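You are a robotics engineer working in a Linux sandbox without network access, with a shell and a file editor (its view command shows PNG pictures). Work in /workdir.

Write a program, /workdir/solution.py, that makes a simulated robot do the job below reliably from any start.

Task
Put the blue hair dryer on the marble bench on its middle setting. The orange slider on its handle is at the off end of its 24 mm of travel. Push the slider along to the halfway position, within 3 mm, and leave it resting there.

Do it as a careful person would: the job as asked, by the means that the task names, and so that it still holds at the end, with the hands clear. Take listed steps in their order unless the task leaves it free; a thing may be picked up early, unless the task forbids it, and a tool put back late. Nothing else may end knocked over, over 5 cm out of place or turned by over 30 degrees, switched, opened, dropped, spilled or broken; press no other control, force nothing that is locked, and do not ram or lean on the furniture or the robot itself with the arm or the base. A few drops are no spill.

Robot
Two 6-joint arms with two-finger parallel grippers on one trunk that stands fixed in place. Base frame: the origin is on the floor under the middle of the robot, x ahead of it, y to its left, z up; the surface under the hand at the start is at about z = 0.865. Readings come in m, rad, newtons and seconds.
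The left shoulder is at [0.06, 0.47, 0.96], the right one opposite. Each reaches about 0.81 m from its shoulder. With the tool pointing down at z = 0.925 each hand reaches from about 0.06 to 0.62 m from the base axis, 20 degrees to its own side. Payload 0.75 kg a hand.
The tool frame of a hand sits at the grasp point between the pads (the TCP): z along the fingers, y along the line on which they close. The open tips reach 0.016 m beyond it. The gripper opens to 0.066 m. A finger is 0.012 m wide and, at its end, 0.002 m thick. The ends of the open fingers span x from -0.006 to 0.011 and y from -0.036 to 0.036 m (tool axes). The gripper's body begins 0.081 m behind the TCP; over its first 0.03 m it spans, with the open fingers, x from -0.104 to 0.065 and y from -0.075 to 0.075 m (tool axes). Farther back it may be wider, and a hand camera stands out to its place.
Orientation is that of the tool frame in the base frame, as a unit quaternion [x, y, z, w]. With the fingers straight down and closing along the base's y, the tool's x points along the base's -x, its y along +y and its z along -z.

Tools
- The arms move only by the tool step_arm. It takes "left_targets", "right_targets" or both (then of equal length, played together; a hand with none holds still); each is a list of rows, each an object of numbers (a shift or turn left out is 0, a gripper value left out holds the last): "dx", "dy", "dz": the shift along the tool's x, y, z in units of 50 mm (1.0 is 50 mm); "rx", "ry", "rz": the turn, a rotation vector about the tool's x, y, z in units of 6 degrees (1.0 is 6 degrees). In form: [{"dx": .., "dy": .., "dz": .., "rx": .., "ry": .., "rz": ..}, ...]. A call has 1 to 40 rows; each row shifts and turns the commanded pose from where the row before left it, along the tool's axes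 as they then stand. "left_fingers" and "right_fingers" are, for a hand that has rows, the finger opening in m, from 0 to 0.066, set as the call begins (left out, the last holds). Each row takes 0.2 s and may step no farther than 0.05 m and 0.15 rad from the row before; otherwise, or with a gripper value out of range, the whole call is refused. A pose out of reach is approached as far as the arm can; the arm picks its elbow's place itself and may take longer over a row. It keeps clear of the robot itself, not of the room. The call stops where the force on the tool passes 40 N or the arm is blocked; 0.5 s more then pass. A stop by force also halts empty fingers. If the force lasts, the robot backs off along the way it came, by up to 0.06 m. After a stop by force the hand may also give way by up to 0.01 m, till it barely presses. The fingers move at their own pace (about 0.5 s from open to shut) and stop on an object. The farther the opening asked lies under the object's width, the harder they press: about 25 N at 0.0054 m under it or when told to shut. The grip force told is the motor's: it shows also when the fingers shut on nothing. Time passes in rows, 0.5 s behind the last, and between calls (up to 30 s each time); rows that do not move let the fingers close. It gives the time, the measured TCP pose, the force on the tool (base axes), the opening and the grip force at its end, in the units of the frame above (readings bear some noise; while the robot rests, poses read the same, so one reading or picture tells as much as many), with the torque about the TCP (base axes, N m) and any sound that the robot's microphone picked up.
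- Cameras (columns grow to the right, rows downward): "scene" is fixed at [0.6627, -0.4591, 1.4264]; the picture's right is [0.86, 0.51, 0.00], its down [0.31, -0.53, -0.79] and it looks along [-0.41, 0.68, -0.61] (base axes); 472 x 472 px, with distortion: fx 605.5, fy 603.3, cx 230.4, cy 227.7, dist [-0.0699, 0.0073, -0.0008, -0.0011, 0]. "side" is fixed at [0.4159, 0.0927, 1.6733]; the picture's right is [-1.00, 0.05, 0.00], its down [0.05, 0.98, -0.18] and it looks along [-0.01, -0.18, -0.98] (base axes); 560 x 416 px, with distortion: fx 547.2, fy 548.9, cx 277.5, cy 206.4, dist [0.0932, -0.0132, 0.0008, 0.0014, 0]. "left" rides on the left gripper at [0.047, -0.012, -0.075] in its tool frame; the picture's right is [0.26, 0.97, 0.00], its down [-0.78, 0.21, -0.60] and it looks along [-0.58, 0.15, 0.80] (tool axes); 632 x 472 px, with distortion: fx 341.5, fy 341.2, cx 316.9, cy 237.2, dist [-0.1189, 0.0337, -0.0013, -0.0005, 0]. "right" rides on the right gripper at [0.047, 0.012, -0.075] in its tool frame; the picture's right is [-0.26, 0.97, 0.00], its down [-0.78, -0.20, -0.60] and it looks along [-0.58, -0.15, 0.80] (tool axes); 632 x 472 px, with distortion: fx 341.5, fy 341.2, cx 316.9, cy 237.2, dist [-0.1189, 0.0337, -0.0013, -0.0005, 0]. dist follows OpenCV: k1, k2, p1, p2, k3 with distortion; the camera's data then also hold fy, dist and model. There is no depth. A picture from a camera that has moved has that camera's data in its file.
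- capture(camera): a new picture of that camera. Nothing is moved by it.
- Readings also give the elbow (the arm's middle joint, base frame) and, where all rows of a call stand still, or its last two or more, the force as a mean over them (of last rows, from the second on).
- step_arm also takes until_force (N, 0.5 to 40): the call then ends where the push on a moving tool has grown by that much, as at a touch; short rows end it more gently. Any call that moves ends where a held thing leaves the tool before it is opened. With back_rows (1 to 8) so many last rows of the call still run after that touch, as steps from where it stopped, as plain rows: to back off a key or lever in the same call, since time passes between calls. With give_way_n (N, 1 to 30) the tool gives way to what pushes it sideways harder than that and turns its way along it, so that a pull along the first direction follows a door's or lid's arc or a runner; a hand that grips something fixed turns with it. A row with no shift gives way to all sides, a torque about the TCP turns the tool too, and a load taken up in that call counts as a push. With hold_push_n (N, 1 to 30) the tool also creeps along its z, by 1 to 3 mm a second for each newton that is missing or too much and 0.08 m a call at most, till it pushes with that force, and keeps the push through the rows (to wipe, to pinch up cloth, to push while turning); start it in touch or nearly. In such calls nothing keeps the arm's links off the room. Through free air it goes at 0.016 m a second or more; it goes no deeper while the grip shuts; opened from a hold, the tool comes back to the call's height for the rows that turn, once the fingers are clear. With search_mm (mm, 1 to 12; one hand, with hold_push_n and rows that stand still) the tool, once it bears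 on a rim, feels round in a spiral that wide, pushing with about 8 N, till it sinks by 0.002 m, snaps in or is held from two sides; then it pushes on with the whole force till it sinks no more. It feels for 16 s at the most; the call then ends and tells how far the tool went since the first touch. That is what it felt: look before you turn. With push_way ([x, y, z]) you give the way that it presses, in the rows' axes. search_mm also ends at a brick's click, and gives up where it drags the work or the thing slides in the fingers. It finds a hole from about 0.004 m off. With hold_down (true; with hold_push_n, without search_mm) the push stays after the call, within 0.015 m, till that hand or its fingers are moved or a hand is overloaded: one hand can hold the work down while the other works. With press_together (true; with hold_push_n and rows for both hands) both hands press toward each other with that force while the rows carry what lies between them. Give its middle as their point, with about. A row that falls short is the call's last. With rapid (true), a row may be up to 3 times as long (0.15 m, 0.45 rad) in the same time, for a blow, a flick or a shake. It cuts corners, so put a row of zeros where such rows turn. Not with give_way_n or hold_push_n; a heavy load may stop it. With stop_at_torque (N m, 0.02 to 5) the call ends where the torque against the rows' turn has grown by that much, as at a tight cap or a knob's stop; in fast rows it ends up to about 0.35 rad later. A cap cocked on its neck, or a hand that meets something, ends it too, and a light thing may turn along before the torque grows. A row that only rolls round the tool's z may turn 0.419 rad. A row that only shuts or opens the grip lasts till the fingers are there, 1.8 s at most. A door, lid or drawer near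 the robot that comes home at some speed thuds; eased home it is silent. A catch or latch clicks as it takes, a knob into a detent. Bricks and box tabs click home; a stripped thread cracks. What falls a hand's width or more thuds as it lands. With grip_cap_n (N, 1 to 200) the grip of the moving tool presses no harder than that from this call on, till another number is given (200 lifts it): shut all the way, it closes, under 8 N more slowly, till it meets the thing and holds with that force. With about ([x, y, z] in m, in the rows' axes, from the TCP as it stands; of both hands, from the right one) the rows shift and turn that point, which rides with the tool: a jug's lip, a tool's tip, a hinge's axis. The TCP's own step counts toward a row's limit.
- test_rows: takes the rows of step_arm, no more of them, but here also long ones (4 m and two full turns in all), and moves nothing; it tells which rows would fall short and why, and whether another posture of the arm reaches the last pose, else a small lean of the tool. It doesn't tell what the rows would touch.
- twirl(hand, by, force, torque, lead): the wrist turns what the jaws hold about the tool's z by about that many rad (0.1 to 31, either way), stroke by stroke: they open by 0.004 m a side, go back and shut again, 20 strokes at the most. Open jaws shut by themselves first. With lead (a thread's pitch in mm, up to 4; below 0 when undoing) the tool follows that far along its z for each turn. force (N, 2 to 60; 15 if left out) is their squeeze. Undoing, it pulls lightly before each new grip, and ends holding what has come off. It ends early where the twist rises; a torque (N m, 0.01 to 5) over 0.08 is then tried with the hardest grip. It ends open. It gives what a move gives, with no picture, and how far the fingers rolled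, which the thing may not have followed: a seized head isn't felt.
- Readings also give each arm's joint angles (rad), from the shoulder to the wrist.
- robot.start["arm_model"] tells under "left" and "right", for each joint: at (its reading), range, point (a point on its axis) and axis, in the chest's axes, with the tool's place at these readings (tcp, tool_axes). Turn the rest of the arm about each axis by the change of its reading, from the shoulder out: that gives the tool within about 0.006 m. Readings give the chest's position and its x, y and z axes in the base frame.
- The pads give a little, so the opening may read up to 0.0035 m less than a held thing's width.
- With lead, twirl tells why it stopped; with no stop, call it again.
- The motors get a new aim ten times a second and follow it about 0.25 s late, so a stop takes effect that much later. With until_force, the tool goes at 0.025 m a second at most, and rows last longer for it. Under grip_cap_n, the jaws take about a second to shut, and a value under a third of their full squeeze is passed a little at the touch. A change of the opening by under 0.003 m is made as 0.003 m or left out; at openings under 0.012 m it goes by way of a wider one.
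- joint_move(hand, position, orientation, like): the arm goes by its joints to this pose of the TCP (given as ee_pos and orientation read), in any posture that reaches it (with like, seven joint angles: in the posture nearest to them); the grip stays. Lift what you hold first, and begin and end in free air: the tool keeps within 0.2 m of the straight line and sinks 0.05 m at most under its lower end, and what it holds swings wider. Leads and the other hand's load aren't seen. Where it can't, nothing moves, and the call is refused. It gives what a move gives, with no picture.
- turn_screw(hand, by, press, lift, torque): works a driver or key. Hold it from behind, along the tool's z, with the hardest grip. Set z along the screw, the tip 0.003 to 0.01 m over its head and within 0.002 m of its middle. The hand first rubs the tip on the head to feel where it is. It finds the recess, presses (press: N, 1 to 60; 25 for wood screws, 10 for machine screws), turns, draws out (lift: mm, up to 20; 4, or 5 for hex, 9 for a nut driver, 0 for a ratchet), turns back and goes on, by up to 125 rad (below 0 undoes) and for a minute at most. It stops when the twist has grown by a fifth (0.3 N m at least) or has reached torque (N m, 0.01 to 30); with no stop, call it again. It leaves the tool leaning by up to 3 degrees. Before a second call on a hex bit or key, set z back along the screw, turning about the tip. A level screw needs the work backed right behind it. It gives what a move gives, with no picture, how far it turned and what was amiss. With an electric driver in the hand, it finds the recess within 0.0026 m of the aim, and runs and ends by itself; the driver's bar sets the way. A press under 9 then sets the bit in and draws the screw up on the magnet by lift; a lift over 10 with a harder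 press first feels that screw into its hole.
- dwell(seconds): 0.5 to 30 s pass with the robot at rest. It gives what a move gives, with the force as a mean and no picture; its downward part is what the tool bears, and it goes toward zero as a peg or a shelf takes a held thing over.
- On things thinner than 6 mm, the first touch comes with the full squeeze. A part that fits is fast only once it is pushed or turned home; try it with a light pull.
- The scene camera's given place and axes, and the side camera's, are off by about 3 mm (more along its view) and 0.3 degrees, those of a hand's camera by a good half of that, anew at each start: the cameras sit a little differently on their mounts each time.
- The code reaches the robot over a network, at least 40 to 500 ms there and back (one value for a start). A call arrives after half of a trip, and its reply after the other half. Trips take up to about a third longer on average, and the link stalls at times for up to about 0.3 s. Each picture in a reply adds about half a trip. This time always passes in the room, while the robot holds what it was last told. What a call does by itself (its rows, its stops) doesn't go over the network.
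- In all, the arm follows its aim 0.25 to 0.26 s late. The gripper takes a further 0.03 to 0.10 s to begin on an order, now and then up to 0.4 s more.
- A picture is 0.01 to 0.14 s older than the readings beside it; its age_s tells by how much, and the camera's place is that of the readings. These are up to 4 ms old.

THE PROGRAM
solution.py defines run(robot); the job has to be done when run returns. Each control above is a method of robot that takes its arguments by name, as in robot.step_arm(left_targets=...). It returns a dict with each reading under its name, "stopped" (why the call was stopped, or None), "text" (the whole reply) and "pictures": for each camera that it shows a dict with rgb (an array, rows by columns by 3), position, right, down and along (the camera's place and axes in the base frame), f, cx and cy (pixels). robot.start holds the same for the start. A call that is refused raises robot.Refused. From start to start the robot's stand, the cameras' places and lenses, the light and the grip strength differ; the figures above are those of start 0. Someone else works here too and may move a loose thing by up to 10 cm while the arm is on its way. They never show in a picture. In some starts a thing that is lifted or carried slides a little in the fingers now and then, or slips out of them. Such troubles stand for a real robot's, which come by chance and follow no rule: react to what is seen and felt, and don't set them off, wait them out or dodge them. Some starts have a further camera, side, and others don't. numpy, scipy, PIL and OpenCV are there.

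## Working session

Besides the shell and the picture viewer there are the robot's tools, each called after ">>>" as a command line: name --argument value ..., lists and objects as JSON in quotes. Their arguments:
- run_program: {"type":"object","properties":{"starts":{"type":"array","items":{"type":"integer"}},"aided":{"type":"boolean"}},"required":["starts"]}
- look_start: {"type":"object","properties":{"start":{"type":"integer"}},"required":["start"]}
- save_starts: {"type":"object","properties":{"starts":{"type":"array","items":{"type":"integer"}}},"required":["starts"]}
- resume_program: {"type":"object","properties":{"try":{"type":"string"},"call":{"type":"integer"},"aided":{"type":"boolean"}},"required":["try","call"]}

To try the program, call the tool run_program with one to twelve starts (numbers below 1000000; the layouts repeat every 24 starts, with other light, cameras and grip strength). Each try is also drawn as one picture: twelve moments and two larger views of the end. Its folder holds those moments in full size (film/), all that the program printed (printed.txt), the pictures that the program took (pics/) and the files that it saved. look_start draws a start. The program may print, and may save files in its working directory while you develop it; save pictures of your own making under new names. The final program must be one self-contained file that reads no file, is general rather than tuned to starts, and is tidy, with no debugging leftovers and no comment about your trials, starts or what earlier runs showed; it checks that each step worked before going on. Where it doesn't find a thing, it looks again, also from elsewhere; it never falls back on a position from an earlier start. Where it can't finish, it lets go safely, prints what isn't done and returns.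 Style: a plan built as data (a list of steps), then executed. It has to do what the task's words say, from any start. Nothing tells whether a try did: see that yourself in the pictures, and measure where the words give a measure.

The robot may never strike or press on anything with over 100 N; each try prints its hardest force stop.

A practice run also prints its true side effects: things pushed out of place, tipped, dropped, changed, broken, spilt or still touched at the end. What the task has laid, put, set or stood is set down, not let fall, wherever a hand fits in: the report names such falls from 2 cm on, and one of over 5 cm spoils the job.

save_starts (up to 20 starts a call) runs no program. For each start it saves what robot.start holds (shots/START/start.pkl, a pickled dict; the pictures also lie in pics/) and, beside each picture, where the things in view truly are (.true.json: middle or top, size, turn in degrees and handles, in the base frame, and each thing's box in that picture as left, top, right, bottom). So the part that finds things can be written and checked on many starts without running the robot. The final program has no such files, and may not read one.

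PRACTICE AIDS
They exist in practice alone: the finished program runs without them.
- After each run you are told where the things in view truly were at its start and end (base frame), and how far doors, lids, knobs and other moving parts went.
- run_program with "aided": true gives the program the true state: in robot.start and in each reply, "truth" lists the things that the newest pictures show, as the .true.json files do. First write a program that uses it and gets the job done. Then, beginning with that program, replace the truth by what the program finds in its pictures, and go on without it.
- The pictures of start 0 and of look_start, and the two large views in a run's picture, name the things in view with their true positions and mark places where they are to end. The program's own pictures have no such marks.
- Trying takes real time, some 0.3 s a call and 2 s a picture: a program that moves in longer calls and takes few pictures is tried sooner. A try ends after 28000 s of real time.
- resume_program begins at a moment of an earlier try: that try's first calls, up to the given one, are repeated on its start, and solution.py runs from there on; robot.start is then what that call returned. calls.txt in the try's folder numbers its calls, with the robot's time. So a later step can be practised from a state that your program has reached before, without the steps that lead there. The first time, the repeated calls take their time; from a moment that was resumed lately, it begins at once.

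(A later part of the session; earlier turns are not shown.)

>>> run_program --starts '[29,30,31,32,33,34,35,36,37,38,39,40]' --aided true

```text
start 29: the program ran to its end; ended at 42 s after 37 calls; force stops 0; side effects: none; picture: runs/016_start29/film.png
truly, at the start (base frame, m): hair dryer switch middle [0.573, -0.025, 0.926], slid to 0.0 (shut 0.0, open 0.024); hair dryer cool button middle [0.624, -0.025, 0.924], slid to -0.0 (shut 0.0, open 0.003); hair straightener switch middle [0.589, -0.337, 0.903], turned to -0.0 degrees (shut 0.0, open 18.0); hot towel cabinet switch middle [0.678, 0.075, 0.93], turned to -0.0 degrees (shut 0.0, open 18.0); white flannel middle [0.606, 0.297, 0.868], its own corners [[0.528, 0.381, 0.868], [0.523, 0.224, 0.869], [0.68, 0.217, 0.87], [0.685, 0.373, 0.869]], 100% lying open; hair dryer middle [0.623, -0.06, 0.907], turned -90.0 degrees; hot towel cabinet door middle [0.69, 0.239, 0.974], turned to 0.0 degrees (shut 0.0, open 105.0)
truly, at the end (base frame, m): hair dryer switch middle [0.585, -0.025, 0.926], slid to 0.012 (shut 0.0, open 0.024); hair dryer cool button middle [0.624, -0.025, 0.924], slid to -0.0 (shut 0.0, open 0.003); hair dryer middle [0.623, -0.06, 0.907], turned -90.0 degrees; hair straightener switch middle [0.589, -0.337, 0.903], turned to -0.0 degrees (shut 0.0, open 18.0); hot towel cabinet switch middle [0.678, 0.075, 0.93], turned to -0.0 degrees (shut 0.0, open 18.0); white flannel middle [0.606, 0.297, 0.868], its own corners [[0.528, 0.381, 0.868], [0.523, 0.224, 0.869], [0.68, 0.217, 0.87], [0.685, 0.373, 0.869]], 100% lying open; hair straightener middle [0.59, -0.445, 0.882], turned -90.0 degrees; hot towel cabinet door middle [0.69, 0.239, 0.974], turned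 to 0.0 degrees (shut 0.0, open 105.0); heated roller set switch middle [0.769, -0.262, 0.909], turned to -0.0 degrees (shut 0.0, open 18.0)
truly, parts that move: hair dryer switch slides from 0 (shut) to 24 (open) mm: 0 at the start, 0 to 12.4 on the way, 12 at the end; hair dryer cool button slides from 0 (shut) to 3 (open) mm: -0 at the start, -0 to -0 on the way, -0 at the end; hair straightener switch turns from 0 (shut) to 18 (open) degrees: -0 at the start, -0 to -0 on the way, -0 at the end; hot towel cabinet switch turns from 0 (shut) to 18 (open) degrees: -0 at the start, -0 to -0 on the way, -0 at the end; hot towel cabinet door turns from 0 (shut) to 105 (open) degrees: 0 at the start, 0 to 0 on the way, 0 at the end; heated roller set switch turns from 0 (shut) to 18 (open) degrees: -0 at the start, -0 to -0 on the way, -0 at the end; heated roller set lid turns from 0 (shut) to 98 (open) degrees: -0 at the start, -0 to -0 on the way, -0 at the end
The slider rests at 11.8 mm of its 24 mm: the middle setting.

start 30: the program ran to its end; ended at 38 s after 35 calls; force stops 0; side effects: none; picture: runs/016_start30/film.png
truly, at the start (base frame, m): hair dryer switch middle [0.523, -0.025, 0.926], slid to 0.0 (shut 0.0, open 0.024); hair dryer cool button middle [0.574, -0.025, 0.924], slid to -0.0 (shut 0.0, open 0.003); white flannel middle [0.556, 0.297, 0.868], its own corners [[0.478, 0.381, 0.868], [0.473, 0.224, 0.869], [0.63, 0.216, 0.87], [0.635, 0.373, 0.869]], 100% lying open; hot towel cabinet switch middle [0.628, 0.075, 0.93], turned to -0.0 degrees (shut 0.0, open 18.0); hot towel cabinet door middle [0.64, 0.239, 0.974], turned to 0.0 degrees (shut 0.0, open 105.0); hair dryer middle [0.573, -0.06, 0.907], turned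 -90.0 degrees; hair straightener switch middle [0.539, -0.337, 0.903], turned to -0.0 degrees (shut 0.0, open 18.0); hot towel cabinet middle [0.761, 0.21, 0.97], turned -90.0 degrees
truly, at the end (base frame, m): hair dryer switch middle [0.534, -0.025, 0.926], slid to 0.012 (shut 0.0, open 0.024); hair dryer cool button middle [0.573, -0.025, 0.924], slid to -0.0 (shut 0.0, open 0.003); hair dryer middle [0.572, -0.06, 0.907], turned -90.0 degrees; hot towel cabinet switch middle [0.628, 0.075, 0.93], turned to -0.0 degrees (shut 0.0, open 18.0); hair straightener switch middle [0.539, -0.337, 0.903], turned to -0.0 degrees (shut 0.0, open 18.0); white flannel middle [0.556, 0.297, 0.868], its own corners [[0.478, 0.381, 0.868], [0.473, 0.224, 0.869], [0.63, 0.216, 0.87], [0.635, 0.373, 0.869]], 100% lying open; hot towel cabinet door middle [0.64, 0.239, 0.974], turned to 0.0 degrees (shut 0.0, open 105.0); hair straightener middle [0.54, -0.445, 0.882], turned -90.0 degrees; heated roller set switch middle [0.719, -0.262, 0.909], turned to -0.0 degrees (shut 0.0, open 18.0); heated roller middle [0.772, -0.096, 0.939], turned -90.0 degrees; heated roller middle [0.772, -0.138, 0.939], turned -10.0 degrees; heated roller middle [0.772, -0.18, 0.939], turned 70.0 degrees; hair dryer cord middle [0.758, -0.019, 0.888]; heated roller middle [0.772, -0.222, 0.939], turned 150.0 degrees; heated roller set lid middle [0.799, -0.18, 0.983], turned to -0.0 degrees (shut 0.0, open 98.0)
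truly, parts that move: hair dryer switch slides from 0 (shut) to 24 (open) mm: 0 at the start, 0 to 12 on the way, 12 at the end; hair dryer cool button slides from 0 (shut) to 3 (open) mm: -0 at the start, -0 to -0 on the way, -0 at the end; hot towel cabinet switch turns from 0 (shut) to 18 (open) degrees: -0 at the start, -0 to -0 on the way, -0 at the end; hot towel cabinet door turns from 0 (shut) to 105 (open) degrees: 0 at the start, 0 to 0 on the way, 0 at the end; hair straightener switch turns from 0 (shut) to 18 (open) degrees: -0 at the start, -0 to -0 on the way, -0 at the end; heated roller set switch turns from 0 (shut) to 18 (open) degrees: -0 at the start, -0 to -0 on the way, -0 at the end; heated roller set lid turns from 0 (shut) to 98 (open) degrees: -0 at the start, -0 to -0 on the way, -0 at the end
The slider rests at 12.2 mm of its 24 mm: the middle setting.

start 31: the program ran to its end; ended at 41 s after 35 calls; force stops 0; side effects: none; picture: runs/016_start31/film.png
truly, at the start (base frame, m): hair dryer switch middle [0.523, 0.025, 0.926], slid to 0.0 (shut 0.0, open 0.024); hair straightener switch middle [0.539, -0.287, 0.903], turned to -0.0 degrees (shut 0.0, open 18.0); hair dryer cool button middle [0.574, 0.025, 0.924], slid to -0.0 (shut 0.0, open 0.003); hair straightener middle [0.54, -0.395, 0.882], turned -90.0 degrees; hot towel cabinet switch middle [0.628, 0.125, 0.93], turned to -0.0 degrees (shut 0.0, open 18.0); hair dryer middle [0.573, -0.01, 0.907], turned -90.0 degrees; hot towel cabinet door middle [0.64, 0.289, 0.974], turned to 0.0 degrees (shut 0.0, open 105.0); white flannel middle [0.556, 0.347, 0.868], its own corners [[0.478, 0.431, 0.868], [0.473, 0.274, 0.869], [0.63, 0.267,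 0.87], [0.635, 0.423, 0.869]], 100% lying open; hair straightener jaw middle [0.54, -0.445, 0.905], turned to -0.0 degrees (shut 0.0, open 10.0); wax disc middle [0.655, -0.35, 0.886], turned -90.0 degrees; heated roller set switch middle [0.719, -0.212, 0.909], turned to -0.0 degrees (shut 0.0, open 18.0); wax disc middle [0.655, -0.35, 0.872], turned -90.0 degrees
truly, at the end (base frame, m): hair dryer switch middle [0.532, 0.026, 0.926], slid to 0.0119 (shut 0.0, open 0.024); hair dryer cool button middle [0.571, 0.026, 0.924], slid to -0.0 (shut 0.0, open 0.003); hot towel cabinet switch middle [0.628, 0.125, 0.93], turned to -0.0 degrees (shut 0.0, open 18.0); hair dryer middle [0.57, -0.009, 0.907], turned -90.0 degrees; hair straightener switch middle [0.539, -0.287, 0.903], turned to -0.0 degrees (shut 0.0, open 18.0); hot towel cabinet door middle [0.64, 0.289, 0.974], turned to 0.0 degrees (shut 0.0, open 105.0); hair straightener middle [0.54, -0.395, 0.882], turned -90.0 degrees; white flannel middle [0.556, 0.347, 0.868], its own corners [[0.478, 0.431, 0.868], [0.473, 0.274, 0.869], [0.63, 0.267, 0.87], [0.635, 0.423, 0.869]], 100% lying open; hair straightener jaw middle [0.54, -0.445, 0.905], turned to -0.0 degrees (shut 0.0, open 10.0); hot towel cabinet middle [0.761, 0.26, 0.97], turned -90.0 degrees; hair dryer cord middle [0.758, 0.031, 0.888]; heated roller middle [0.772, -0.046, 0.939], turned -90.0 degrees; hair tools drawer middle [0.42, -0.45, 0.712], slid to 0.0 (shut 0.0, open 0.368); wax disc middle [0.655, -0.35, 0.886], turned -90.0 degrees; heated roller middle [0.772, -0.088, 0.939], turned -10.0 degrees; wax disc middle [0.655, -0.35, 0.872], turned -90.0 degrees
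truly, parts that move: hair dryer switch slides from 0 (shut) to 24 (open) mm: 0 at the start, 0 to 11.9 on the way, 11.9 at the end; hair straightener switch turns from 0 (shut) to 18 (open) degrees: -0 at the start, -0 to -0 on the way, -0 at the end; hair dryer cool button slides from 0 (shut) to 3 (open) mm: -0 at the start, -0 to -0 on the way, -0 at the end; hot towel cabinet switch turns from 0 (shut) to 18 (open) degrees: -0 at the start, -0 to -0 on the way, -0 at the end; hot towel cabinet door turns from 0 (shut) to 105 (open) degrees: 0 at the start, 0 to 0 on the way, 0 at the end; hair straightener jaw turns from 0 (shut) to 10 (open) degrees: -0 at the start, -0 to -0 on the way, -0 at the end; heated roller set switch turns from 0 (shut) to 18 (open) degrees: -0 at the start, -0 to -0 on the way, -0 at the end; heated roller set lid turns from 0 (shut) to 98 (open) degrees: -0 at the start, -0 to -0 on the way, -0 at the end
The slider rests at 11.8 mm of its 24 mm: the middle setting.

start 32: the program ran to its end; ended at 48 s after 37 calls; force stops 0; side effects: none; picture: runs/016_start32/film.png
truly, at the start (base frame, m): hair dryer switch middle [0.573, -0.025, 0.926], slid to 0.0 (shut 0.0, open 0.024); hair straightener switch middle [0.589, -0.337, 0.903], turned to -0.0 degrees (shut 0.0, open 18.0); hair dryer cool button middle [0.624, -0.025, 0.924], slid to -0.0 (shut 0.0, open 0.003); hair straightener middle [0.59, -0.445, 0.882], turned -90.0 degrees; hair dryer middle [0.623, -0.06, 0.907], turned -90.0 degrees; hot towel cabinet switch middle [0.678, 0.075, 0.93], turned to -0.0 degrees (shut 0.0, open 18.0); white flannel middle [0.606, 0.297, 0.868], its own corners [[0.528, 0.381, 0.868], [0.523, 0.224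, 0.869], [0.68, 0.217, 0.87], [0.685, 0.373, 0.869]], 100% lying open; hot towel cabinet door middle [0.69, 0.239, 0.974], turned to 0.0 degrees (shut 0.0, open 105.0); hair straightener jaw middle [0.59, -0.495, 0.905], turned to -0.0 degrees (shut 0.0, open 10.0); wax disc middle [0.705, -0.4, 0.886], turned -90.0 degrees; heated roller set switch middle [0.769, -0.262, 0.909], turned to -0.0 degrees (shut 0.0, open 18.0); wax disc middle [0.705, -0.4, 0.872], turned -90.0 degrees; wax disc middle [0.705, -0.447, 0.872], turned -90.0 degrees
truly, at the end (base frame, m): hair dryer switch middle [0.584, -0.024, 0.926], slid to 0.0119 (shut 0.0, open 0.024); hair dryer cool button middle [0.623, -0.025, 0.924], slid to -0.0 (shut 0.0, open 0.003); hair dryer middle [0.621, -0.06, 0.907], turned -91.0 degrees; hair straightener switch middle [0.589, -0.337, 0.903], turned to -0.0 degrees (shut 0.0, open 18.0); hot towel cabinet switch middle [0.678, 0.075, 0.93], turned to -0.0 degrees (shut 0.0, open 18.0); white flannel middle [0.606, 0.297, 0.868], its own corners [[0.528, 0.381, 0.868], [0.523, 0.224, 0.869], [0.68, 0.217, 0.87], [0.685, 0.373, 0.869]], 100% lying open; hair straightener middle [0.59, -0.445, 0.882], turned -90.0 degrees; hot towel cabinet door middle [0.69, 0.239, 0.974], turned to 0.0 degrees (shut 0.0, open 105.0); heated roller set switch middle [0.769, -0.262, 0.909], turned to -0.0 degrees (shut 0.0, open 18.0)
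truly, parts that move: hair dryer switch slides from 0 (shut) to 24 (open) mm: 0 at the start, 0 to 11.9 on the way, 11.9 at the end; hair straightener switch turns from 0 (shut) to 18 (open) degrees: -0 at the start, -0 to -0 on the way, -0 at the end; hair dryer cool button slides from 0 (shut) to 3 (open) mm: -0 at the start, -0 to -0 on the way, -0 at the end; hot towel cabinet switch turns from 0 (shut) to 18 (open) degrees: -0 at the start, -0 to -0 on the way, -0 at the end; hot towel cabinet door turns from 0 (shut) to 105 (open) degrees: 0 at the start, 0 to 0 on the way, 0 at the end; hair straightener jaw turns from 0 (shut) to 10 (open) degrees: -0 at the start, -0 to -0 on the way, -0 at the end; heated roller set switch turns from 0 (shut) to 18 (open) degrees: -0 at the start, -0 to -0 on the way, -0 at the end; heated roller set lid turns from 0 (shut) to 98 (open) degrees: -0 at the start, -0 to -0 on the way, -0 at the end
The slider rests at 11.8 mm of its 24 mm: the middle setting.

start 33: the program ran to its end; ended at 39 s after 35 calls; force stops 0; side effects: none; picture: runs/016_start33/film.png
truly, at the start (base frame, m): hair dryer switch middle [0.523, -0.025, 0.926], slid to 0.0 (shut 0.0, open 0.024); hair dryer cool button middle [0.574, -0.025, 0.924], slid to -0.0 (shut 0.0, open 0.003); hot towel cabinet switch middle [0.628, 0.075, 0.93], turned to -0.0 degrees (shut 0.0, open 18.0); hair straightener switch middle [0.539, -0.337, 0.903], turned to -0.0 degrees (shut 0.0, open 18.0); hair dryer middle [0.573, -0.06, 0.907], turned -90.0 degrees; hot towel cabinet door middle [0.64, 0.239, 0.974], turned to 0.0 degrees (shut 0.0, open 105.0); white flannel middle [0.556, 0.297, 0.868], its own corners [[0.478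, 0.381, 0.868], [0.473, 0.224, 0.869], [0.63, 0.217, 0.87], [0.635, 0.373, 0.869]], 100% lying open; hair straightener middle [0.54, -0.445, 0.882], turned -90.0 degrees; heated roller set switch middle [0.719, -0.262, 0.909], turned to -0.0 degrees (shut 0.0, open 18.0); hair straightener jaw middle [0.54, -0.495, 0.905], turned to -0.0 degrees (shut 0.0, open 10.0); hot towel cabinet middle [0.761, 0.21, 0.97], turned -90.0 degrees; wax disc middle [0.655, -0.4, 0.886], turned -90.0 degrees
truly, at the end (base frame, m): hair dryer switch middle [0.534, -0.025, 0.926], slid to 0.0119 (shut 0.0, open 0.024); hair dryer cool button middle [0.573, -0.025, 0.924], slid to -0.0 (shut 0.0, open 0.003); hair dryer middle [0.572, -0.06, 0.907], turned -90.0 degrees; hot towel cabinet switch middle [0.628, 0.075, 0.93], turned to -0.0 degrees (shut 0.0, open 18.0); hair straightener switch middle [0.539, -0.337, 0.903], turned to -0.0 degrees (shut 0.0, open 18.0); white flannel middle [0.556, 0.297, 0.868], its own corners [[0.478, 0.381, 0.868], [0.473, 0.224, 0.869], [0.63, 0.217, 0.87], [0.635, 0.373, 0.869]], 100% lying open; hot towel cabinet door middle [0.64, 0.239, 0.974], turned to 0.0 degrees (shut 0.0, open 105.0); hair straightener middle [0.54, -0.445, 0.882], turned -90.0 degrees; heated roller set switch middle [0.719, -0.262, 0.909], turned to -0.0 degrees (shut 0.0, open 18.0); heated roller middle [0.772, -0.096, 0.939], turned -90.0 degrees; heated roller middle [0.772, -0.138, 0.939], turned -10.0 degrees; heated roller middle [0.772, -0.18, 0.939], turned 70.0 degrees; hair dryer cord middle [0.758, -0.019, 0.888]; heated roller middle [0.772, -0.222, 0.939], turned 150.0 degrees; heated roller set lid middle [0.799, -0.18, 0.983], turned to -0.0 degrees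 (shut 0.0, open 98.0)
truly, parts that move: hair dryer switch slides from 0 (shut) to 24 (open) mm: 0 at the start, 0 to 11.9 on the way, 11.9 at the end; hair dryer cool button slides from 0 (shut) to 3 (open) mm: -0 at the start, -0 to -0 on the way, -0 at the end; hot towel cabinet switch turns from 0 (shut) to 18 (open) degrees: -0 at the start, -0 to -0 on the way, -0 at the end; hair straightener switch turns from 0 (shut) to 18 (open) degrees: -0 at the start, -0 to -0 on the way, -0 at the end; hot towel cabinet door turns from 0 (shut) to 105 (open) degrees: 0 at the start, 0 to 0 on the way, 0 at the end; heated roller set switch turns from 0 (shut) to 18 (open) degrees: -0 at the start, -0 to -0 on the way, -0 at the end; hair straightener jaw turns from 0 (shut) to 10 (open) degrees: -0 at the start, -0 to -0 on the way, -0 at the end; heated roller set lid turns from 0 (shut) to 98 (open) degrees: -0 at the start, -0 to -0 on the way, -0 at the end
The slider rests at 11.4 mm of its 24 mm: the middle setting.

start 34: the program ran to its end; ended at 49 s after 35 calls; force stops 0; side effects: none; picture: runs/016_start34/film.png
truly, at the start (base frame, m): hair dryer switch middle [0.523, 0.025, 0.926], slid to 0.0 (shut 0.0, open 0.024); hair dryer cool button middle [0.574, 0.025, 0.924], slid to -0.0 (shut 0.0, open 0.003); hair straightener switch middle [0.539, -0.287, 0.903], turned to -0.0 degrees (shut 0.0, open 18.0); hair dryer middle [0.573, -0.01, 0.907], turned -90.0 degrees; hot towel cabinet switch middle [0.628, 0.125, 0.93], turned to -0.0 degrees (shut 0.0, open 18.0); hot towel cabinet door middle [0.64, 0.289, 0.974], turned to 0.0 degrees (shut 0.0, open 105.0); white flannel middle [0.556, 0.347, 0.868], its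 own corners [[0.478, 0.431, 0.868], [0.473, 0.274, 0.869], [0.63, 0.266, 0.87], [0.635, 0.423, 0.869]], 100% lying open; hair straightener middle [0.54, -0.395, 0.882], turned -90.0 degrees; heated roller set switch middle [0.719, -0.212, 0.909], turned to -0.0 degrees (shut 0.0, open 18.0); hair straightener jaw middle [0.54, -0.445, 0.905], turned to -0.0 degrees (shut 0.0, open 10.0); wax disc middle [0.655, -0.35, 0.886], turned -90.0 degrees; wax disc middle [0.655, -0.35, 0.872], turned -90.0 degrees; heated roller middle [0.772, -0.088, 0.939], turned -10.0 degrees; heated roller middle [0.772, -0.13, 0.939], turned 70.0 degrees; heated roller middle [0.772, -0.046, 0.939], turned -90.0 degrees
truly, at the end (base frame, m): hair dryer switch middle [0.534, 0.025, 0.926], slid to 0.0119 (shut 0.0, open 0.024); hair dryer cool button middle [0.573, 0.025, 0.924], slid to -0.0 (shut 0.0, open 0.003); hot towel cabinet switch middle [0.628, 0.125, 0.93], turned to -0.0 degrees (shut 0.0, open 18.0); hair dryer middle [0.572, -0.01, 0.907], turned -90.0 degrees; hot towel cabinet door middle [0.64, 0.289, 0.974], turned to 0.0 degrees (shut 0.0, open 105.0); hair straightener switch middle [0.539, -0.287, 0.903], turned to -0.0 degrees (shut 0.0, open 18.0); white flannel middle [0.556, 0.347, 0.868], its own corners [[0.478, 0.431, 0.868], [0.473, 0.274, 0.869], [0.63, 0.266, 0.87], [0.635, 0.423, 0.869]], 100% lying open; hair straightener middle [0.54, -0.395, 0.882], turned -90.0 degrees; hair straightener jaw middle [0.54, -0.445, 0.905], turned to -0.0 degrees (shut 0.0, open 10.0); hot towel cabinet middle [0.761, 0.26, 0.97], turned -90.0 degrees; hair dryer cord middle [0.758, 0.031, 0.888]; heated roller middle [0.772, -0.046, 0.939], turned -90.0 degrees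; hair tools drawer middle [0.419, -0.45, 0.712], slid to 0.0 (shut 0.0, open 0.368); wax disc middle [0.655, -0.35, 0.886], turned -90.0 degrees; heated roller middle [0.772, -0.088, 0.939], turned -10.0 degrees; wax disc middle [0.655, -0.35, 0.872], turned -90.0 degrees
truly, parts that move: hair dryer switch slides from 0 (shut) to 24 (open) mm: 0 at the start, 0 to 11.9 on the way, 11.9 at the end; hair dryer cool button slides from 0 (shut) to 3 (open) mm: -0 at the start, -0 to -0 on the way, -0 at the end; hair straightener switch turns from 0 (shut) to 18 (open) degrees: -0 at the start, -0 to -0 on the way, -0 at the end; hot towel cabinet switch turns from 0 (shut) to 18 (open) degrees: -0 at the start, -0 to -0 on the way, -0 at the end; hot towel cabinet door turns from 0 (shut) to 105 (open) degrees: 0 at the start, 0 to 0 on the way, 0 at the end; heated roller set switch turns from 0 (shut) to 18 (open) degrees: -0 at the start, -0 to -0 on the way, -0 at the end; hair straightener jaw turns from 0 (shut) to 10 (open) degrees: -0 at the start, -0 to -0 on the way, -0 at the end; heated roller set lid turns from 0 (shut) to 98 (open) degrees: -0 at the start, -0 to -0 on the way, -0 at the end
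The slider rests at 11.8 mm of its 24 mm: the middle setting.

start 35: the program ran to its end; ended at 40 s after 35 calls; force stops 0; side effects: none; picture: runs/016_start35/film.png
truly, at the start (base frame, m): hair dryer switch middle [0.573, -0.025, 0.926], slid to 0.0 (shut 0.0, open 0.024); hair dryer cool button middle [0.624, -0.025, 0.924], slid to -0.0 (shut 0.0, open 0.003); hot towel cabinet switch middle [0.678, 0.075, 0.93], turned to -0.0 degrees (shut 0.0, open 18.0); hair straightener switch middle [0.589, -0.337, 0.903], turned to -0.0 degrees (shut 0.0, open 18.0); hair dryer middle [0.623, -0.06, 0.907], turned -90.0 degrees; white flannel middle [0.606, 0.297, 0.868], its own corners [[0.528, 0.381, 0.868], [0.523, 0.224, 0.869], [0.68, 0.216, 0.87], [0.685, 0.373, 0.869]], 100% lying open; hot towel cabinet door middle [0.69, 0.239, 0.974], turned to 0.0 degrees (shut 0.0, open 105.0); hair straightener middle [0.59, -0.445, 0.882], turned -90.0 degrees
truly, at the end (base frame, m): hair dryer switch middle [0.583, -0.025, 0.926], slid to 0.0119 (shut 0.0, open 0.024); hair dryer cool button middle [0.622, -0.025, 0.924], slid to -0.0 (shut 0.0, open 0.003); hair dryer middle [0.621, -0.06, 0.907], turned -90.0 degrees; hair straightener switch middle [0.589, -0.337, 0.903], turned to -0.0 degrees (shut 0.0, open 18.0); hot towel cabinet switch middle [0.678, 0.075, 0.93], turned to -0.0 degrees (shut 0.0, open 18.0); white flannel middle [0.606, 0.297, 0.868], its own corners [[0.528, 0.381, 0.868], [0.523, 0.224, 0.869], [0.68, 0.216, 0.87], [0.685, 0.373, 0.869]], 100% lying open; hair straightener middle [0.59, -0.445, 0.882], turned -90.0 degrees; hot towel cabinet door middle [0.69, 0.239, 0.974], turned to 0.0 degrees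 (shut 0.0, open 105.0)
truly, parts that move: hair dryer switch slides from 0 (shut) to 24 (open) mm: 0 at the start, 0 to 11.9 on the way, 11.9 at the end; hair dryer cool button slides from 0 (shut) to 3 (open) mm: -0 at the start, -0 to -0 on the way, -0 at the end; hot towel cabinet switch turns from 0 (shut) to 18 (open) degrees: -0 at the start, -0 to -0 on the way, -0 at the end; hair straightener switch turns from 0 (shut) to 18 (open) degrees: -0 at the start, -0 to -0 on the way, -0 at the end; hot towel cabinet door turns from 0 (shut) to 105 (open) degrees: 0 at the start, 0 to 0 on the way, 0 at the end; heated roller set switch turns from 0 (shut) to 18 (open) degrees: -0 at the start, -0 to -0 on the way, -0 at the end; heated roller set lid turns from 0 (shut) to 98 (open) degrees: -0 at the start, -0 to -0 on the way, -0 at the end
The slider rests at 12.1 mm of its 24 mm: the middle setting.

start 36: the program ran to its end; ended at 40 s after 37 calls; force stops 0; side effects: none; picture: runs/016_start36/film.png
truly, at the start (base frame, m): hair dryer switch middle [0.523, -0.025, 0.926], slid to 0.0 (shut 0.0, open 0.024); hair dryer cool button middle [0.574, -0.025, 0.924], slid to -0.0 (shut 0.0, open 0.003); hair straightener switch middle [0.539, -0.337, 0.903], turned to -0.0 degrees (shut 0.0, open 18.0); hair dryer middle [0.573, -0.06, 0.907], turned -90.0 degrees; hair straightener middle [0.54, -0.445, 0.882], turned -90.0 degrees; hot towel cabinet switch middle [0.628, 0.075, 0.93], turned to -0.0 degrees (shut 0.0, open 18.0); hot towel cabinet door middle [0.64, 0.239, 0.974], turned to 0.0 degrees (shut 0.0, open 105.0); white flannel middle [0.556, 0.297, 0.868], its own corners [[0.478, 0.381, 0.868], [0.473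, 0.224, 0.869], [0.63, 0.217, 0.87], [0.635, 0.373, 0.869]], 100% lying open; hair straightener jaw middle [0.54, -0.495, 0.905], turned to -0.0 degrees (shut 0.0, open 10.0); heated roller set switch middle [0.719, -0.262, 0.909], turned to -0.0 degrees (shut 0.0, open 18.0); wax disc middle [0.655, -0.4, 0.886], turned -90.0 degrees
truly, at the end (base frame, m): hair dryer switch middle [0.534, -0.024, 0.926], slid to 0.012 (shut 0.0, open 0.024); hair dryer cool button middle [0.573, -0.024, 0.924], slid to -0.0 (shut 0.0, open 0.003); hair dryer middle [0.572, -0.059, 0.907], turned -90.0 degrees; hair straightener switch middle [0.539, -0.337, 0.903], turned to -0.0 degrees (shut 0.0, open 18.0); hot towel cabinet switch middle [0.628, 0.075, 0.93], turned to -0.0 degrees (shut 0.0, open 18.0); white flannel middle [0.556, 0.297, 0.868], its own corners [[0.478, 0.381, 0.868], [0.473, 0.224, 0.869], [0.63, 0.217, 0.87], [0.635, 0.373, 0.869]], 100% lying open; hair straightener middle [0.54, -0.445, 0.882], turned -90.0 degrees; hot towel cabinet door middle [0.64, 0.239, 0.974], turned to 0.0 degrees (shut 0.0, open 105.0); heated roller middle [0.772, -0.096, 0.939], turned -90.0 degrees; hair dryer cord middle [0.758, -0.019, 0.888]; heated roller set lid middle [0.799, -0.18, 0.983], turned to -0.0 degrees (shut 0.0, open 98.0); heated roller set middle [0.785, -0.18, 0.921], turned -90.0 degrees
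truly, parts that move: hair dryer switch slides from 0 (shut) to 24 (open) mm: 0 at the start, 0 to 12 on the way, 12 at the end; hair dryer cool button slides from 0 (shut) to 3 (open) mm: -0 at the start, -0 to -0 on the way, -0 at the end; hair straightener switch turns from 0 (shut) to 18 (open) degrees: -0 at the start, -0 to -0 on the way, -0 at the end; hot towel cabinet switch turns from 0 (shut) to 18 (open) degrees: -0 at the start, -0 to -0 on the way, -0 at the end; hot towel cabinet door turns from 0 (shut) to 105 (open) degrees: 0 at the start, 0 to 0 on the way, 0 at the end; hair straightener jaw turns from 0 (shut) to 10 (open) degrees: -0 at the start, -0 to -0 on the way, -0 at the end; heated roller set switch turns from 0 (shut) to 18 (open) degrees: -0 at the start, -0 to -0 on the way, -0 at the end; heated roller set lid turns from 0 (shut) to 98 (open) degrees: -0 at the start, -0 to -0 on the way, -0 at the end
The slider rests at 11.5 mm of its 24 mm: the middle setting.

start 37: the program ran to its end; ended at 41 s after 37 calls; force stops 0; side effects: none; picture: runs/016_start37/film.png
truly, at the start (base frame, m): hair dryer switch middle [0.523, 0.025, 0.926], slid to 0.0 (shut 0.0, open 0.024); hair dryer cool button middle [0.574, 0.025, 0.924], slid to -0.0 (shut 0.0, open 0.003); hot towel cabinet switch middle [0.628, 0.125, 0.93], turned to -0.0 degrees (shut 0.0, open 18.0); hair dryer middle [0.573, -0.01, 0.907], turned -90.0 degrees; white flannel middle [0.556, 0.347, 0.868], its own corners [[0.478, 0.431, 0.868], [0.473, 0.274, 0.869], [0.63, 0.266, 0.87], [0.635, 0.423, 0.869]], 100% lying open; hot towel cabinet door middle [0.64, 0.289, 0.974], turned to 0.0 degrees (shut 0.0, open 105.0); hair straightener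 switch middle [0.539, -0.287, 0.903], turned to -0.0 degrees (shut 0.0, open 18.0); hair straightener middle [0.54, -0.395, 0.882], turned -90.0 degrees
truly, at the end (base frame, m): hair dryer switch middle [0.533, 0.025, 0.926], slid to 0.0119 (shut 0.0, open 0.024); hair dryer cool button middle [0.572, 0.025, 0.924], slid to -0.0 (shut 0.0, open 0.003); hot towel cabinet switch middle [0.628, 0.125, 0.93], turned to -0.0 degrees (shut 0.0, open 18.0); hair dryer middle [0.571, -0.01, 0.907], turned -90.0 degrees; hair straightener switch middle [0.539, -0.287, 0.903], turned to -0.0 degrees (shut 0.0, open 18.0); hot towel cabinet door middle [0.64, 0.289, 0.974], turned to 0.0 degrees (shut 0.0, open 105.0); hair straightener middle [0.54, -0.395, 0.882], turned -90.0 degrees; hair straightener jaw middle [0.54, -0.445, 0.905], turned to -0.0 degrees (shut 0.0, open 10.0); white flannel middle [0.556, 0.347, 0.868], its own corners [[0.478, 0.431, 0.868], [0.473, 0.274, 0.869], [0.63, 0.266, 0.87], [0.635, 0.423, 0.869]], 100% lying open; hot towel cabinet middle [0.761, 0.26, 0.97], turned -90.0 degrees; hair dryer cord middle [0.758, 0.031, 0.888]; heated roller middle [0.772, -0.046, 0.939], turned -90.0 degrees; hair tools drawer middle [0.419, -0.45, 0.712], slid to 0.0 (shut 0.0, open 0.368); wax disc middle [0.655, -0.35, 0.886], turned -90.0 degrees; wax disc middle [0.655, -0.35, 0.872], turned -90.0 degrees; heated roller middle [0.772, -0.088, 0.939], turned -10.0 degrees
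truly, parts that move: hair dryer switch slides from 0 (shut) to 24 (open) mm: 0 at the start, 0 to 12 on the way, 11.9 at the end; hair dryer cool button slides from 0 (shut) to 3 (open) mm: -0 at the start, -0 to -0 on the way, -0 at the end; hot towel cabinet switch turns from 0 (shut) to 18 (open) degrees: -0 at the start, -0 to -0 on the way, -0 at the end; hot towel cabinet door turns from 0 (shut) to 105 (open) degrees: 0 at the start, 0 to 0 on the way, 0 at the end; hair straightener switch turns from 0 (shut) to 18 (open) degrees: -0 at the start, -0 to -0 on the way, -0 at the end; hair straightener jaw turns from 0 (shut) to 10 (open) degrees: -0 at the start, -0 to -0 on the way, -0 at the end; hair tools drawer slides from 0 (shut) to 368 (open) mm: 0 at the start, 0 to 0 on the way, 0 at the end; heated roller set switch turns from 0 (shut) to 18 (open) degrees: -0 at the start, -0 to -0 on the way, -0 at the end
The slider rests at 11.8 mm of its 24 mm: the middle setting.

start 38: the program ran to its end; ended at 39 s after 37 calls; force stops 0; side effects: none; picture: runs/016_start38/film.png
truly, at the start (base frame, m): hair dryer switch middle [0.573, -0.025, 0.926], slid to 0.0 (shut 0.0, open 0.024); hair straightener switch middle [0.589, -0.337, 0.903], turned to -0.0 degrees (shut 0.0, open 18.0); hair dryer cool button middle [0.624, -0.025, 0.924], slid to -0.0 (shut 0.0, open 0.003); hair straightener middle [0.59, -0.445, 0.882], turned -90.0 degrees; hot towel cabinet switch middle [0.678, 0.075, 0.93], turned to -0.0 degrees (shut 0.0, open 18.0); white flannel middle [0.606, 0.297, 0.868], its own corners [[0.528, 0.381, 0.868], [0.523, 0.224, 0.869], [0.68, 0.216, 0.87], [0.685, 0.373, 0.869]], 100% lying open; hair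 dryer middle [0.623, -0.06, 0.907], turned -90.0 degrees; hot towel cabinet door middle [0.69, 0.239, 0.974], turned to 0.0 degrees (shut 0.0, open 105.0); hair straightener jaw middle [0.59, -0.495, 0.905], turned to -0.0 degrees (shut 0.0, open 10.0); wax disc middle [0.705, -0.4, 0.886], turned -90.0 degrees; wax disc middle [0.705, -0.4, 0.872], turned -90.0 degrees; heated roller set switch middle [0.769, -0.262, 0.909], turned to -0.0 degrees (shut 0.0, open 18.0)
truly, at the end (base frame, m): hair dryer switch middle [0.585, -0.024, 0.926], slid to 0.012 (shut 0.0, open 0.024); hair dryer cool button middle [0.624, -0.024, 0.924], slid to -0.0 (shut 0.0, open 0.003); hair dryer middle [0.623, -0.059, 0.907], turned -90.0 degrees; hair straightener switch middle [0.589, -0.337, 0.903], turned to -0.0 degrees (shut 0.0, open 18.0); hot towel cabinet switch middle [0.678, 0.075, 0.93], turned to -0.0 degrees (shut 0.0, open 18.0); white flannel middle [0.606, 0.297, 0.868], its own corners [[0.528, 0.381, 0.868], [0.523, 0.224, 0.869], [0.68, 0.216, 0.87], [0.685, 0.373, 0.869]], 100% lying open; hair straightener middle [0.59, -0.445, 0.882], turned -90.0 degrees; hot towel cabinet door middle [0.69, 0.239, 0.974], turned to 0.0 degrees (shut 0.0, open 105.0); heated roller set switch middle [0.769, -0.262, 0.909], turned to -0.0 degrees (shut 0.0, open 18.0)
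truly, parts that move: hair dryer switch slides from 0 (shut) to 24 (open) mm: 0 at the start, 0 to 12 on the way, 12 at the end; hair straightener switch turns from 0 (shut) to 18 (open) degrees: -0 at the start, -0 to -0 on the way, -0 at the end; hair dryer cool button slides from 0 (shut) to 3 (open) mm: -0 at the start, -0 to -0 on the way, -0 at the end; hot towel cabinet switch turns from 0 (shut) to 18 (open) degrees: -0 at the start, -0 to -0 on the way, -0 at the end; hot towel cabinet door turns from 0 (shut) to 105 (open) degrees: 0 at the start, 0 to 0 on the way, 0 at the end; hair straightener jaw turns from 0 (shut) to 10 (open) degrees: -0 at the start, -0 to -0 on the way, -0 at the end; heated roller set switch turns from 0 (shut) to 18 (open) degrees: -0 at the start, -0 to -0 on the way, -0 at the end; heated roller set lid turns from 0 (shut) to 98 (open) degrees: -0 at the start, -0 to -0 on the way, -0 at the end
The slider rests at 11.9 mm of its 24 mm: the middle setting.

start 39: the program ran to its end; ended at 38 s after 35 calls; force stops 0; side effects: none; picture: runs/016_start39/film.png
truly, at the start (base frame, m): hair dryer switch middle [0.523, -0.025, 0.926], slid to 0.0 (shut 0.0, open 0.024); hair straightener switch middle [0.539, -0.337, 0.903], turned to -0.0 degrees (shut 0.0, open 18.0); hair straightener middle [0.54, -0.445, 0.882], turned -90.0 degrees; hair dryer cool button middle [0.574, -0.025, 0.924], slid to -0.0 (shut 0.0, open 0.003); hair straightener jaw middle [0.54, -0.495, 0.905], turned to -0.0 degrees (shut 0.0, open 10.0); hair dryer middle [0.573, -0.06, 0.907], turned -90.0 degrees; hot towel cabinet switch middle [0.628, 0.075, 0.93], turned to -0.0 degrees (shut 0.0, open 18.0); white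 flannel middle [0.556, 0.297, 0.868], its own corners [[0.478, 0.381, 0.868], [0.473, 0.224, 0.869], [0.63, 0.217, 0.87], [0.635, 0.373, 0.869]], 100% lying open; wax disc middle [0.655, -0.4, 0.886], turned -90.0 degrees; wax disc middle [0.655, -0.4, 0.872], turned -90.0 degrees; hot towel cabinet door middle [0.64, 0.239, 0.974], turned to 0.0 degrees (shut 0.0, open 105.0); heated roller set switch middle [0.719, -0.262, 0.909], turned to -0.0 degrees (shut 0.0, open 18.0); wax disc middle [0.655, -0.447, 0.872], turned -90.0 degrees; wax warmer dial middle [0.702, -0.43, 0.902], turned to 0.0 degrees (shut 0.0, open 100.0); heated roller middle [0.772, -0.222, 0.939], turned 150.0 degrees; heated roller middle [0.772, -0.18, 0.939], turned 70.0 degrees
truly, at the end (base frame, m): hair dryer switch middle [0.534, -0.025, 0.926], slid to 0.012 (shut 0.0, open 0.024); hair dryer cool button middle [0.573, -0.025, 0.924], slid to -0.0 (shut 0.0, open 0.003); hair dryer middle [0.572, -0.06, 0.907], turned -90.0 degrees; hot towel cabinet switch middle [0.628, 0.075, 0.93], turned to -0.0 degrees (shut 0.0, open 18.0); hair straightener switch middle [0.539, -0.337, 0.903], turned to -0.0 degrees (shut 0.0, open 18.0); white flannel middle [0.556, 0.297, 0.868], its own corners [[0.478, 0.381, 0.868], [0.473, 0.224, 0.869], [0.63, 0.217, 0.87], [0.635, 0.373, 0.869]], 100% lying open; hot towel cabinet door middle [0.64, 0.239, 0.974], turned to 0.0 degrees (shut 0.0, open 105.0); hair straightener middle [0.54, -0.445, 0.882], turned -90.0 degrees; heated roller set switch middle [0.719, -0.262, 0.909], turned to -0.0 degrees (shut 0.0, open 18.0); heated roller middle [0.772, -0.096, 0.939], turned -90.0 degrees; heated roller middle [0.772, -0.138, 0.939], turned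 -10.0 degrees; heated roller middle [0.772, -0.18, 0.939], turned 70.0 degrees; hair dryer cord middle [0.758, -0.019, 0.888]; heated roller middle [0.772, -0.222, 0.939], turned 150.0 degrees; heated roller set lid middle [0.799, -0.18, 0.983], turned to -0.0 degrees (shut 0.0, open 98.0)
truly, parts that move: hair dryer switch slides from 0 (shut) to 24 (open) mm: 0 at the start, 0 to 12 on the way, 12 at the end; hair straightener switch turns from 0 (shut) to 18 (open) degrees: -0 at the start, -0 to -0 on the way, -0 at the end; hair dryer cool button slides from 0 (shut) to 3 (open) mm: -0 at the start, -0 to -0 on the way, -0 at the end; hair straightener jaw turns from 0 (shut) to 10 (open) degrees: -0 at the start, -0 to -0 on the way, -0 at the end; hot towel cabinet switch turns from 0 (shut) to 18 (open) degrees: -0 at the start, -0 to -0 on the way, -0 at the end; hot towel cabinet door turns from 0 (shut) to 105 (open) degrees: 0 at the start, 0 to 0 on the way, 0 at the end; heated roller set switch turns from 0 (shut) to 18 (open) degrees: -0 at the start, -0 to -0 on the way, -0 at the end; wax warmer dial turns from 0 (shut) to 100 (open) degrees: 0 at the start, 0 to 0 on the way, 0 at the end
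The slider rests at 12.1 mm of its 24 mm: the middle setting.

start 40: the program ran to its end; ended at 46 s after 35 calls; force stops 0; side effects: none; picture: runs/016_start40/film.png
truly, at the start (base frame, m): hair dryer switch middle [0.523, 0.025, 0.926], slid to 0.0 (shut 0.0, open 0.024); hair straightener switch middle [0.539, -0.287, 0.903], turned to -0.0 degrees (shut 0.0, open 18.0); hair dryer cool button middle [0.574, 0.025, 0.924], slid to -0.0 (shut 0.0, open 0.003); hot towel cabinet switch middle [0.628, 0.125, 0.93], turned to -0.0 degrees (shut 0.0, open 18.0); hair straightener middle [0.54, -0.395, 0.882], turned -90.0 degrees; hair dryer middle [0.573, -0.01, 0.907], turned -90.0 degrees; hot towel cabinet door middle [0.64, 0.289, 0.974], turned to 0.0 degrees (shut 0.0, open 105.0); white flannel middle [0.556, 0.347, 0.868], its own corners [[0.478, 0.431, 0.868], [0.473, 0.274, 0.869], [0.63, 0.267, 0.87], [0.635, 0.423, 0.869]], 100% lying open; hair straightener jaw middle [0.54, -0.445, 0.905], turned to -0.0 degrees (shut 0.0, open 10.0); wax disc middle [0.655, -0.35, 0.886], turned -90.0 degrees; heated roller set switch middle [0.719, -0.212, 0.909], turned to -0.0 degrees (shut 0.0, open 18.0); wax disc middle [0.655, -0.35, 0.872], turned -90.0 degrees
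truly, at the end (base frame, m): hair dryer switch middle [0.534, 0.024, 0.926], slid to 0.012 (shut 0.0, open 0.024); hair dryer cool button middle [0.573, 0.025, 0.924], slid to -0.0 (shut 0.0, open 0.003); hot towel cabinet switch middle [0.628, 0.125, 0.93], turned to -0.0 degrees (shut 0.0, open 18.0); hair dryer middle [0.573, -0.01, 0.907], turned -89.0 degrees; hair straightener switch middle [0.539, -0.287, 0.903], turned to -0.0 degrees (shut 0.0, open 18.0); hot towel cabinet door middle [0.64, 0.289, 0.974], turned to 0.0 degrees (shut 0.0, open 105.0); hair straightener middle [0.54, -0.395, 0.882], turned -90.0 degrees; hair straightener jaw middle [0.54, -0.445, 0.905], turned to -0.0 degrees (shut 0.0, open 10.0); white flannel middle [0.556, 0.347, 0.868], its own corners [[0.478, 0.431, 0.868], [0.473, 0.274, 0.869], [0.63, 0.267, 0.87], [0.635, 0.423, 0.869]], 100% lying open; hot towel cabinet middle [0.761, 0.26, 0.97], turned -90.0 degrees; hair dryer cord middle [0.758, 0.031, 0.888]; heated roller middle [0.772, -0.046, 0.939], turned -90.0 degrees; hair tools drawer middle [0.42, -0.45, 0.712], slid to 0.0 (shut 0.0, open 0.368); wax disc middle [0.655, -0.35, 0.886], turned -90.0 degrees; wax disc middle [0.655, -0.35, 0.872], turned -90.0 degrees; heated roller middle [0.772, -0.088, 0.939], turned -10.0 degrees
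truly, parts that move: hair dryer switch slides from 0 (shut) to 24 (open) mm: 0 at the start, 0 to 12 on the way, 12 at the end; hair straightener switch turns from 0 (shut) to 18 (open) degrees: -0 at the start, -0 to -0 on the way, -0 at the end; hair dryer cool button slides from 0 (shut) to 3 (open) mm: -0 at the start, -0 to -0 on the way, -0 at the end; hot towel cabinet switch turns from 0 (shut) to 18 (open) degrees: -0 at the start, -0 to -0 on the way, -0 at the end; hot towel cabinet door turns from 0 (shut) to 105 (open) degrees: 0 at the start, 0 to 0 on the way, 0 at the end; hair straightener jaw turns from 0 (shut) to 10 (open) degrees: -0 at the start, -0 to -0 on the way, -0 at the end; heated roller set switch turns from 0 (shut) to 18 (open) degrees: -0 at the start, -0 to -0 on the way, -0 at the end; heated roller set lid turns from 0 (shut) to 98 (open) degrees: -0 at the start, -0 to -0 on the way, -0 at the end
The slider rests at 11.9 mm of its 24 mm: the middle setting.
```

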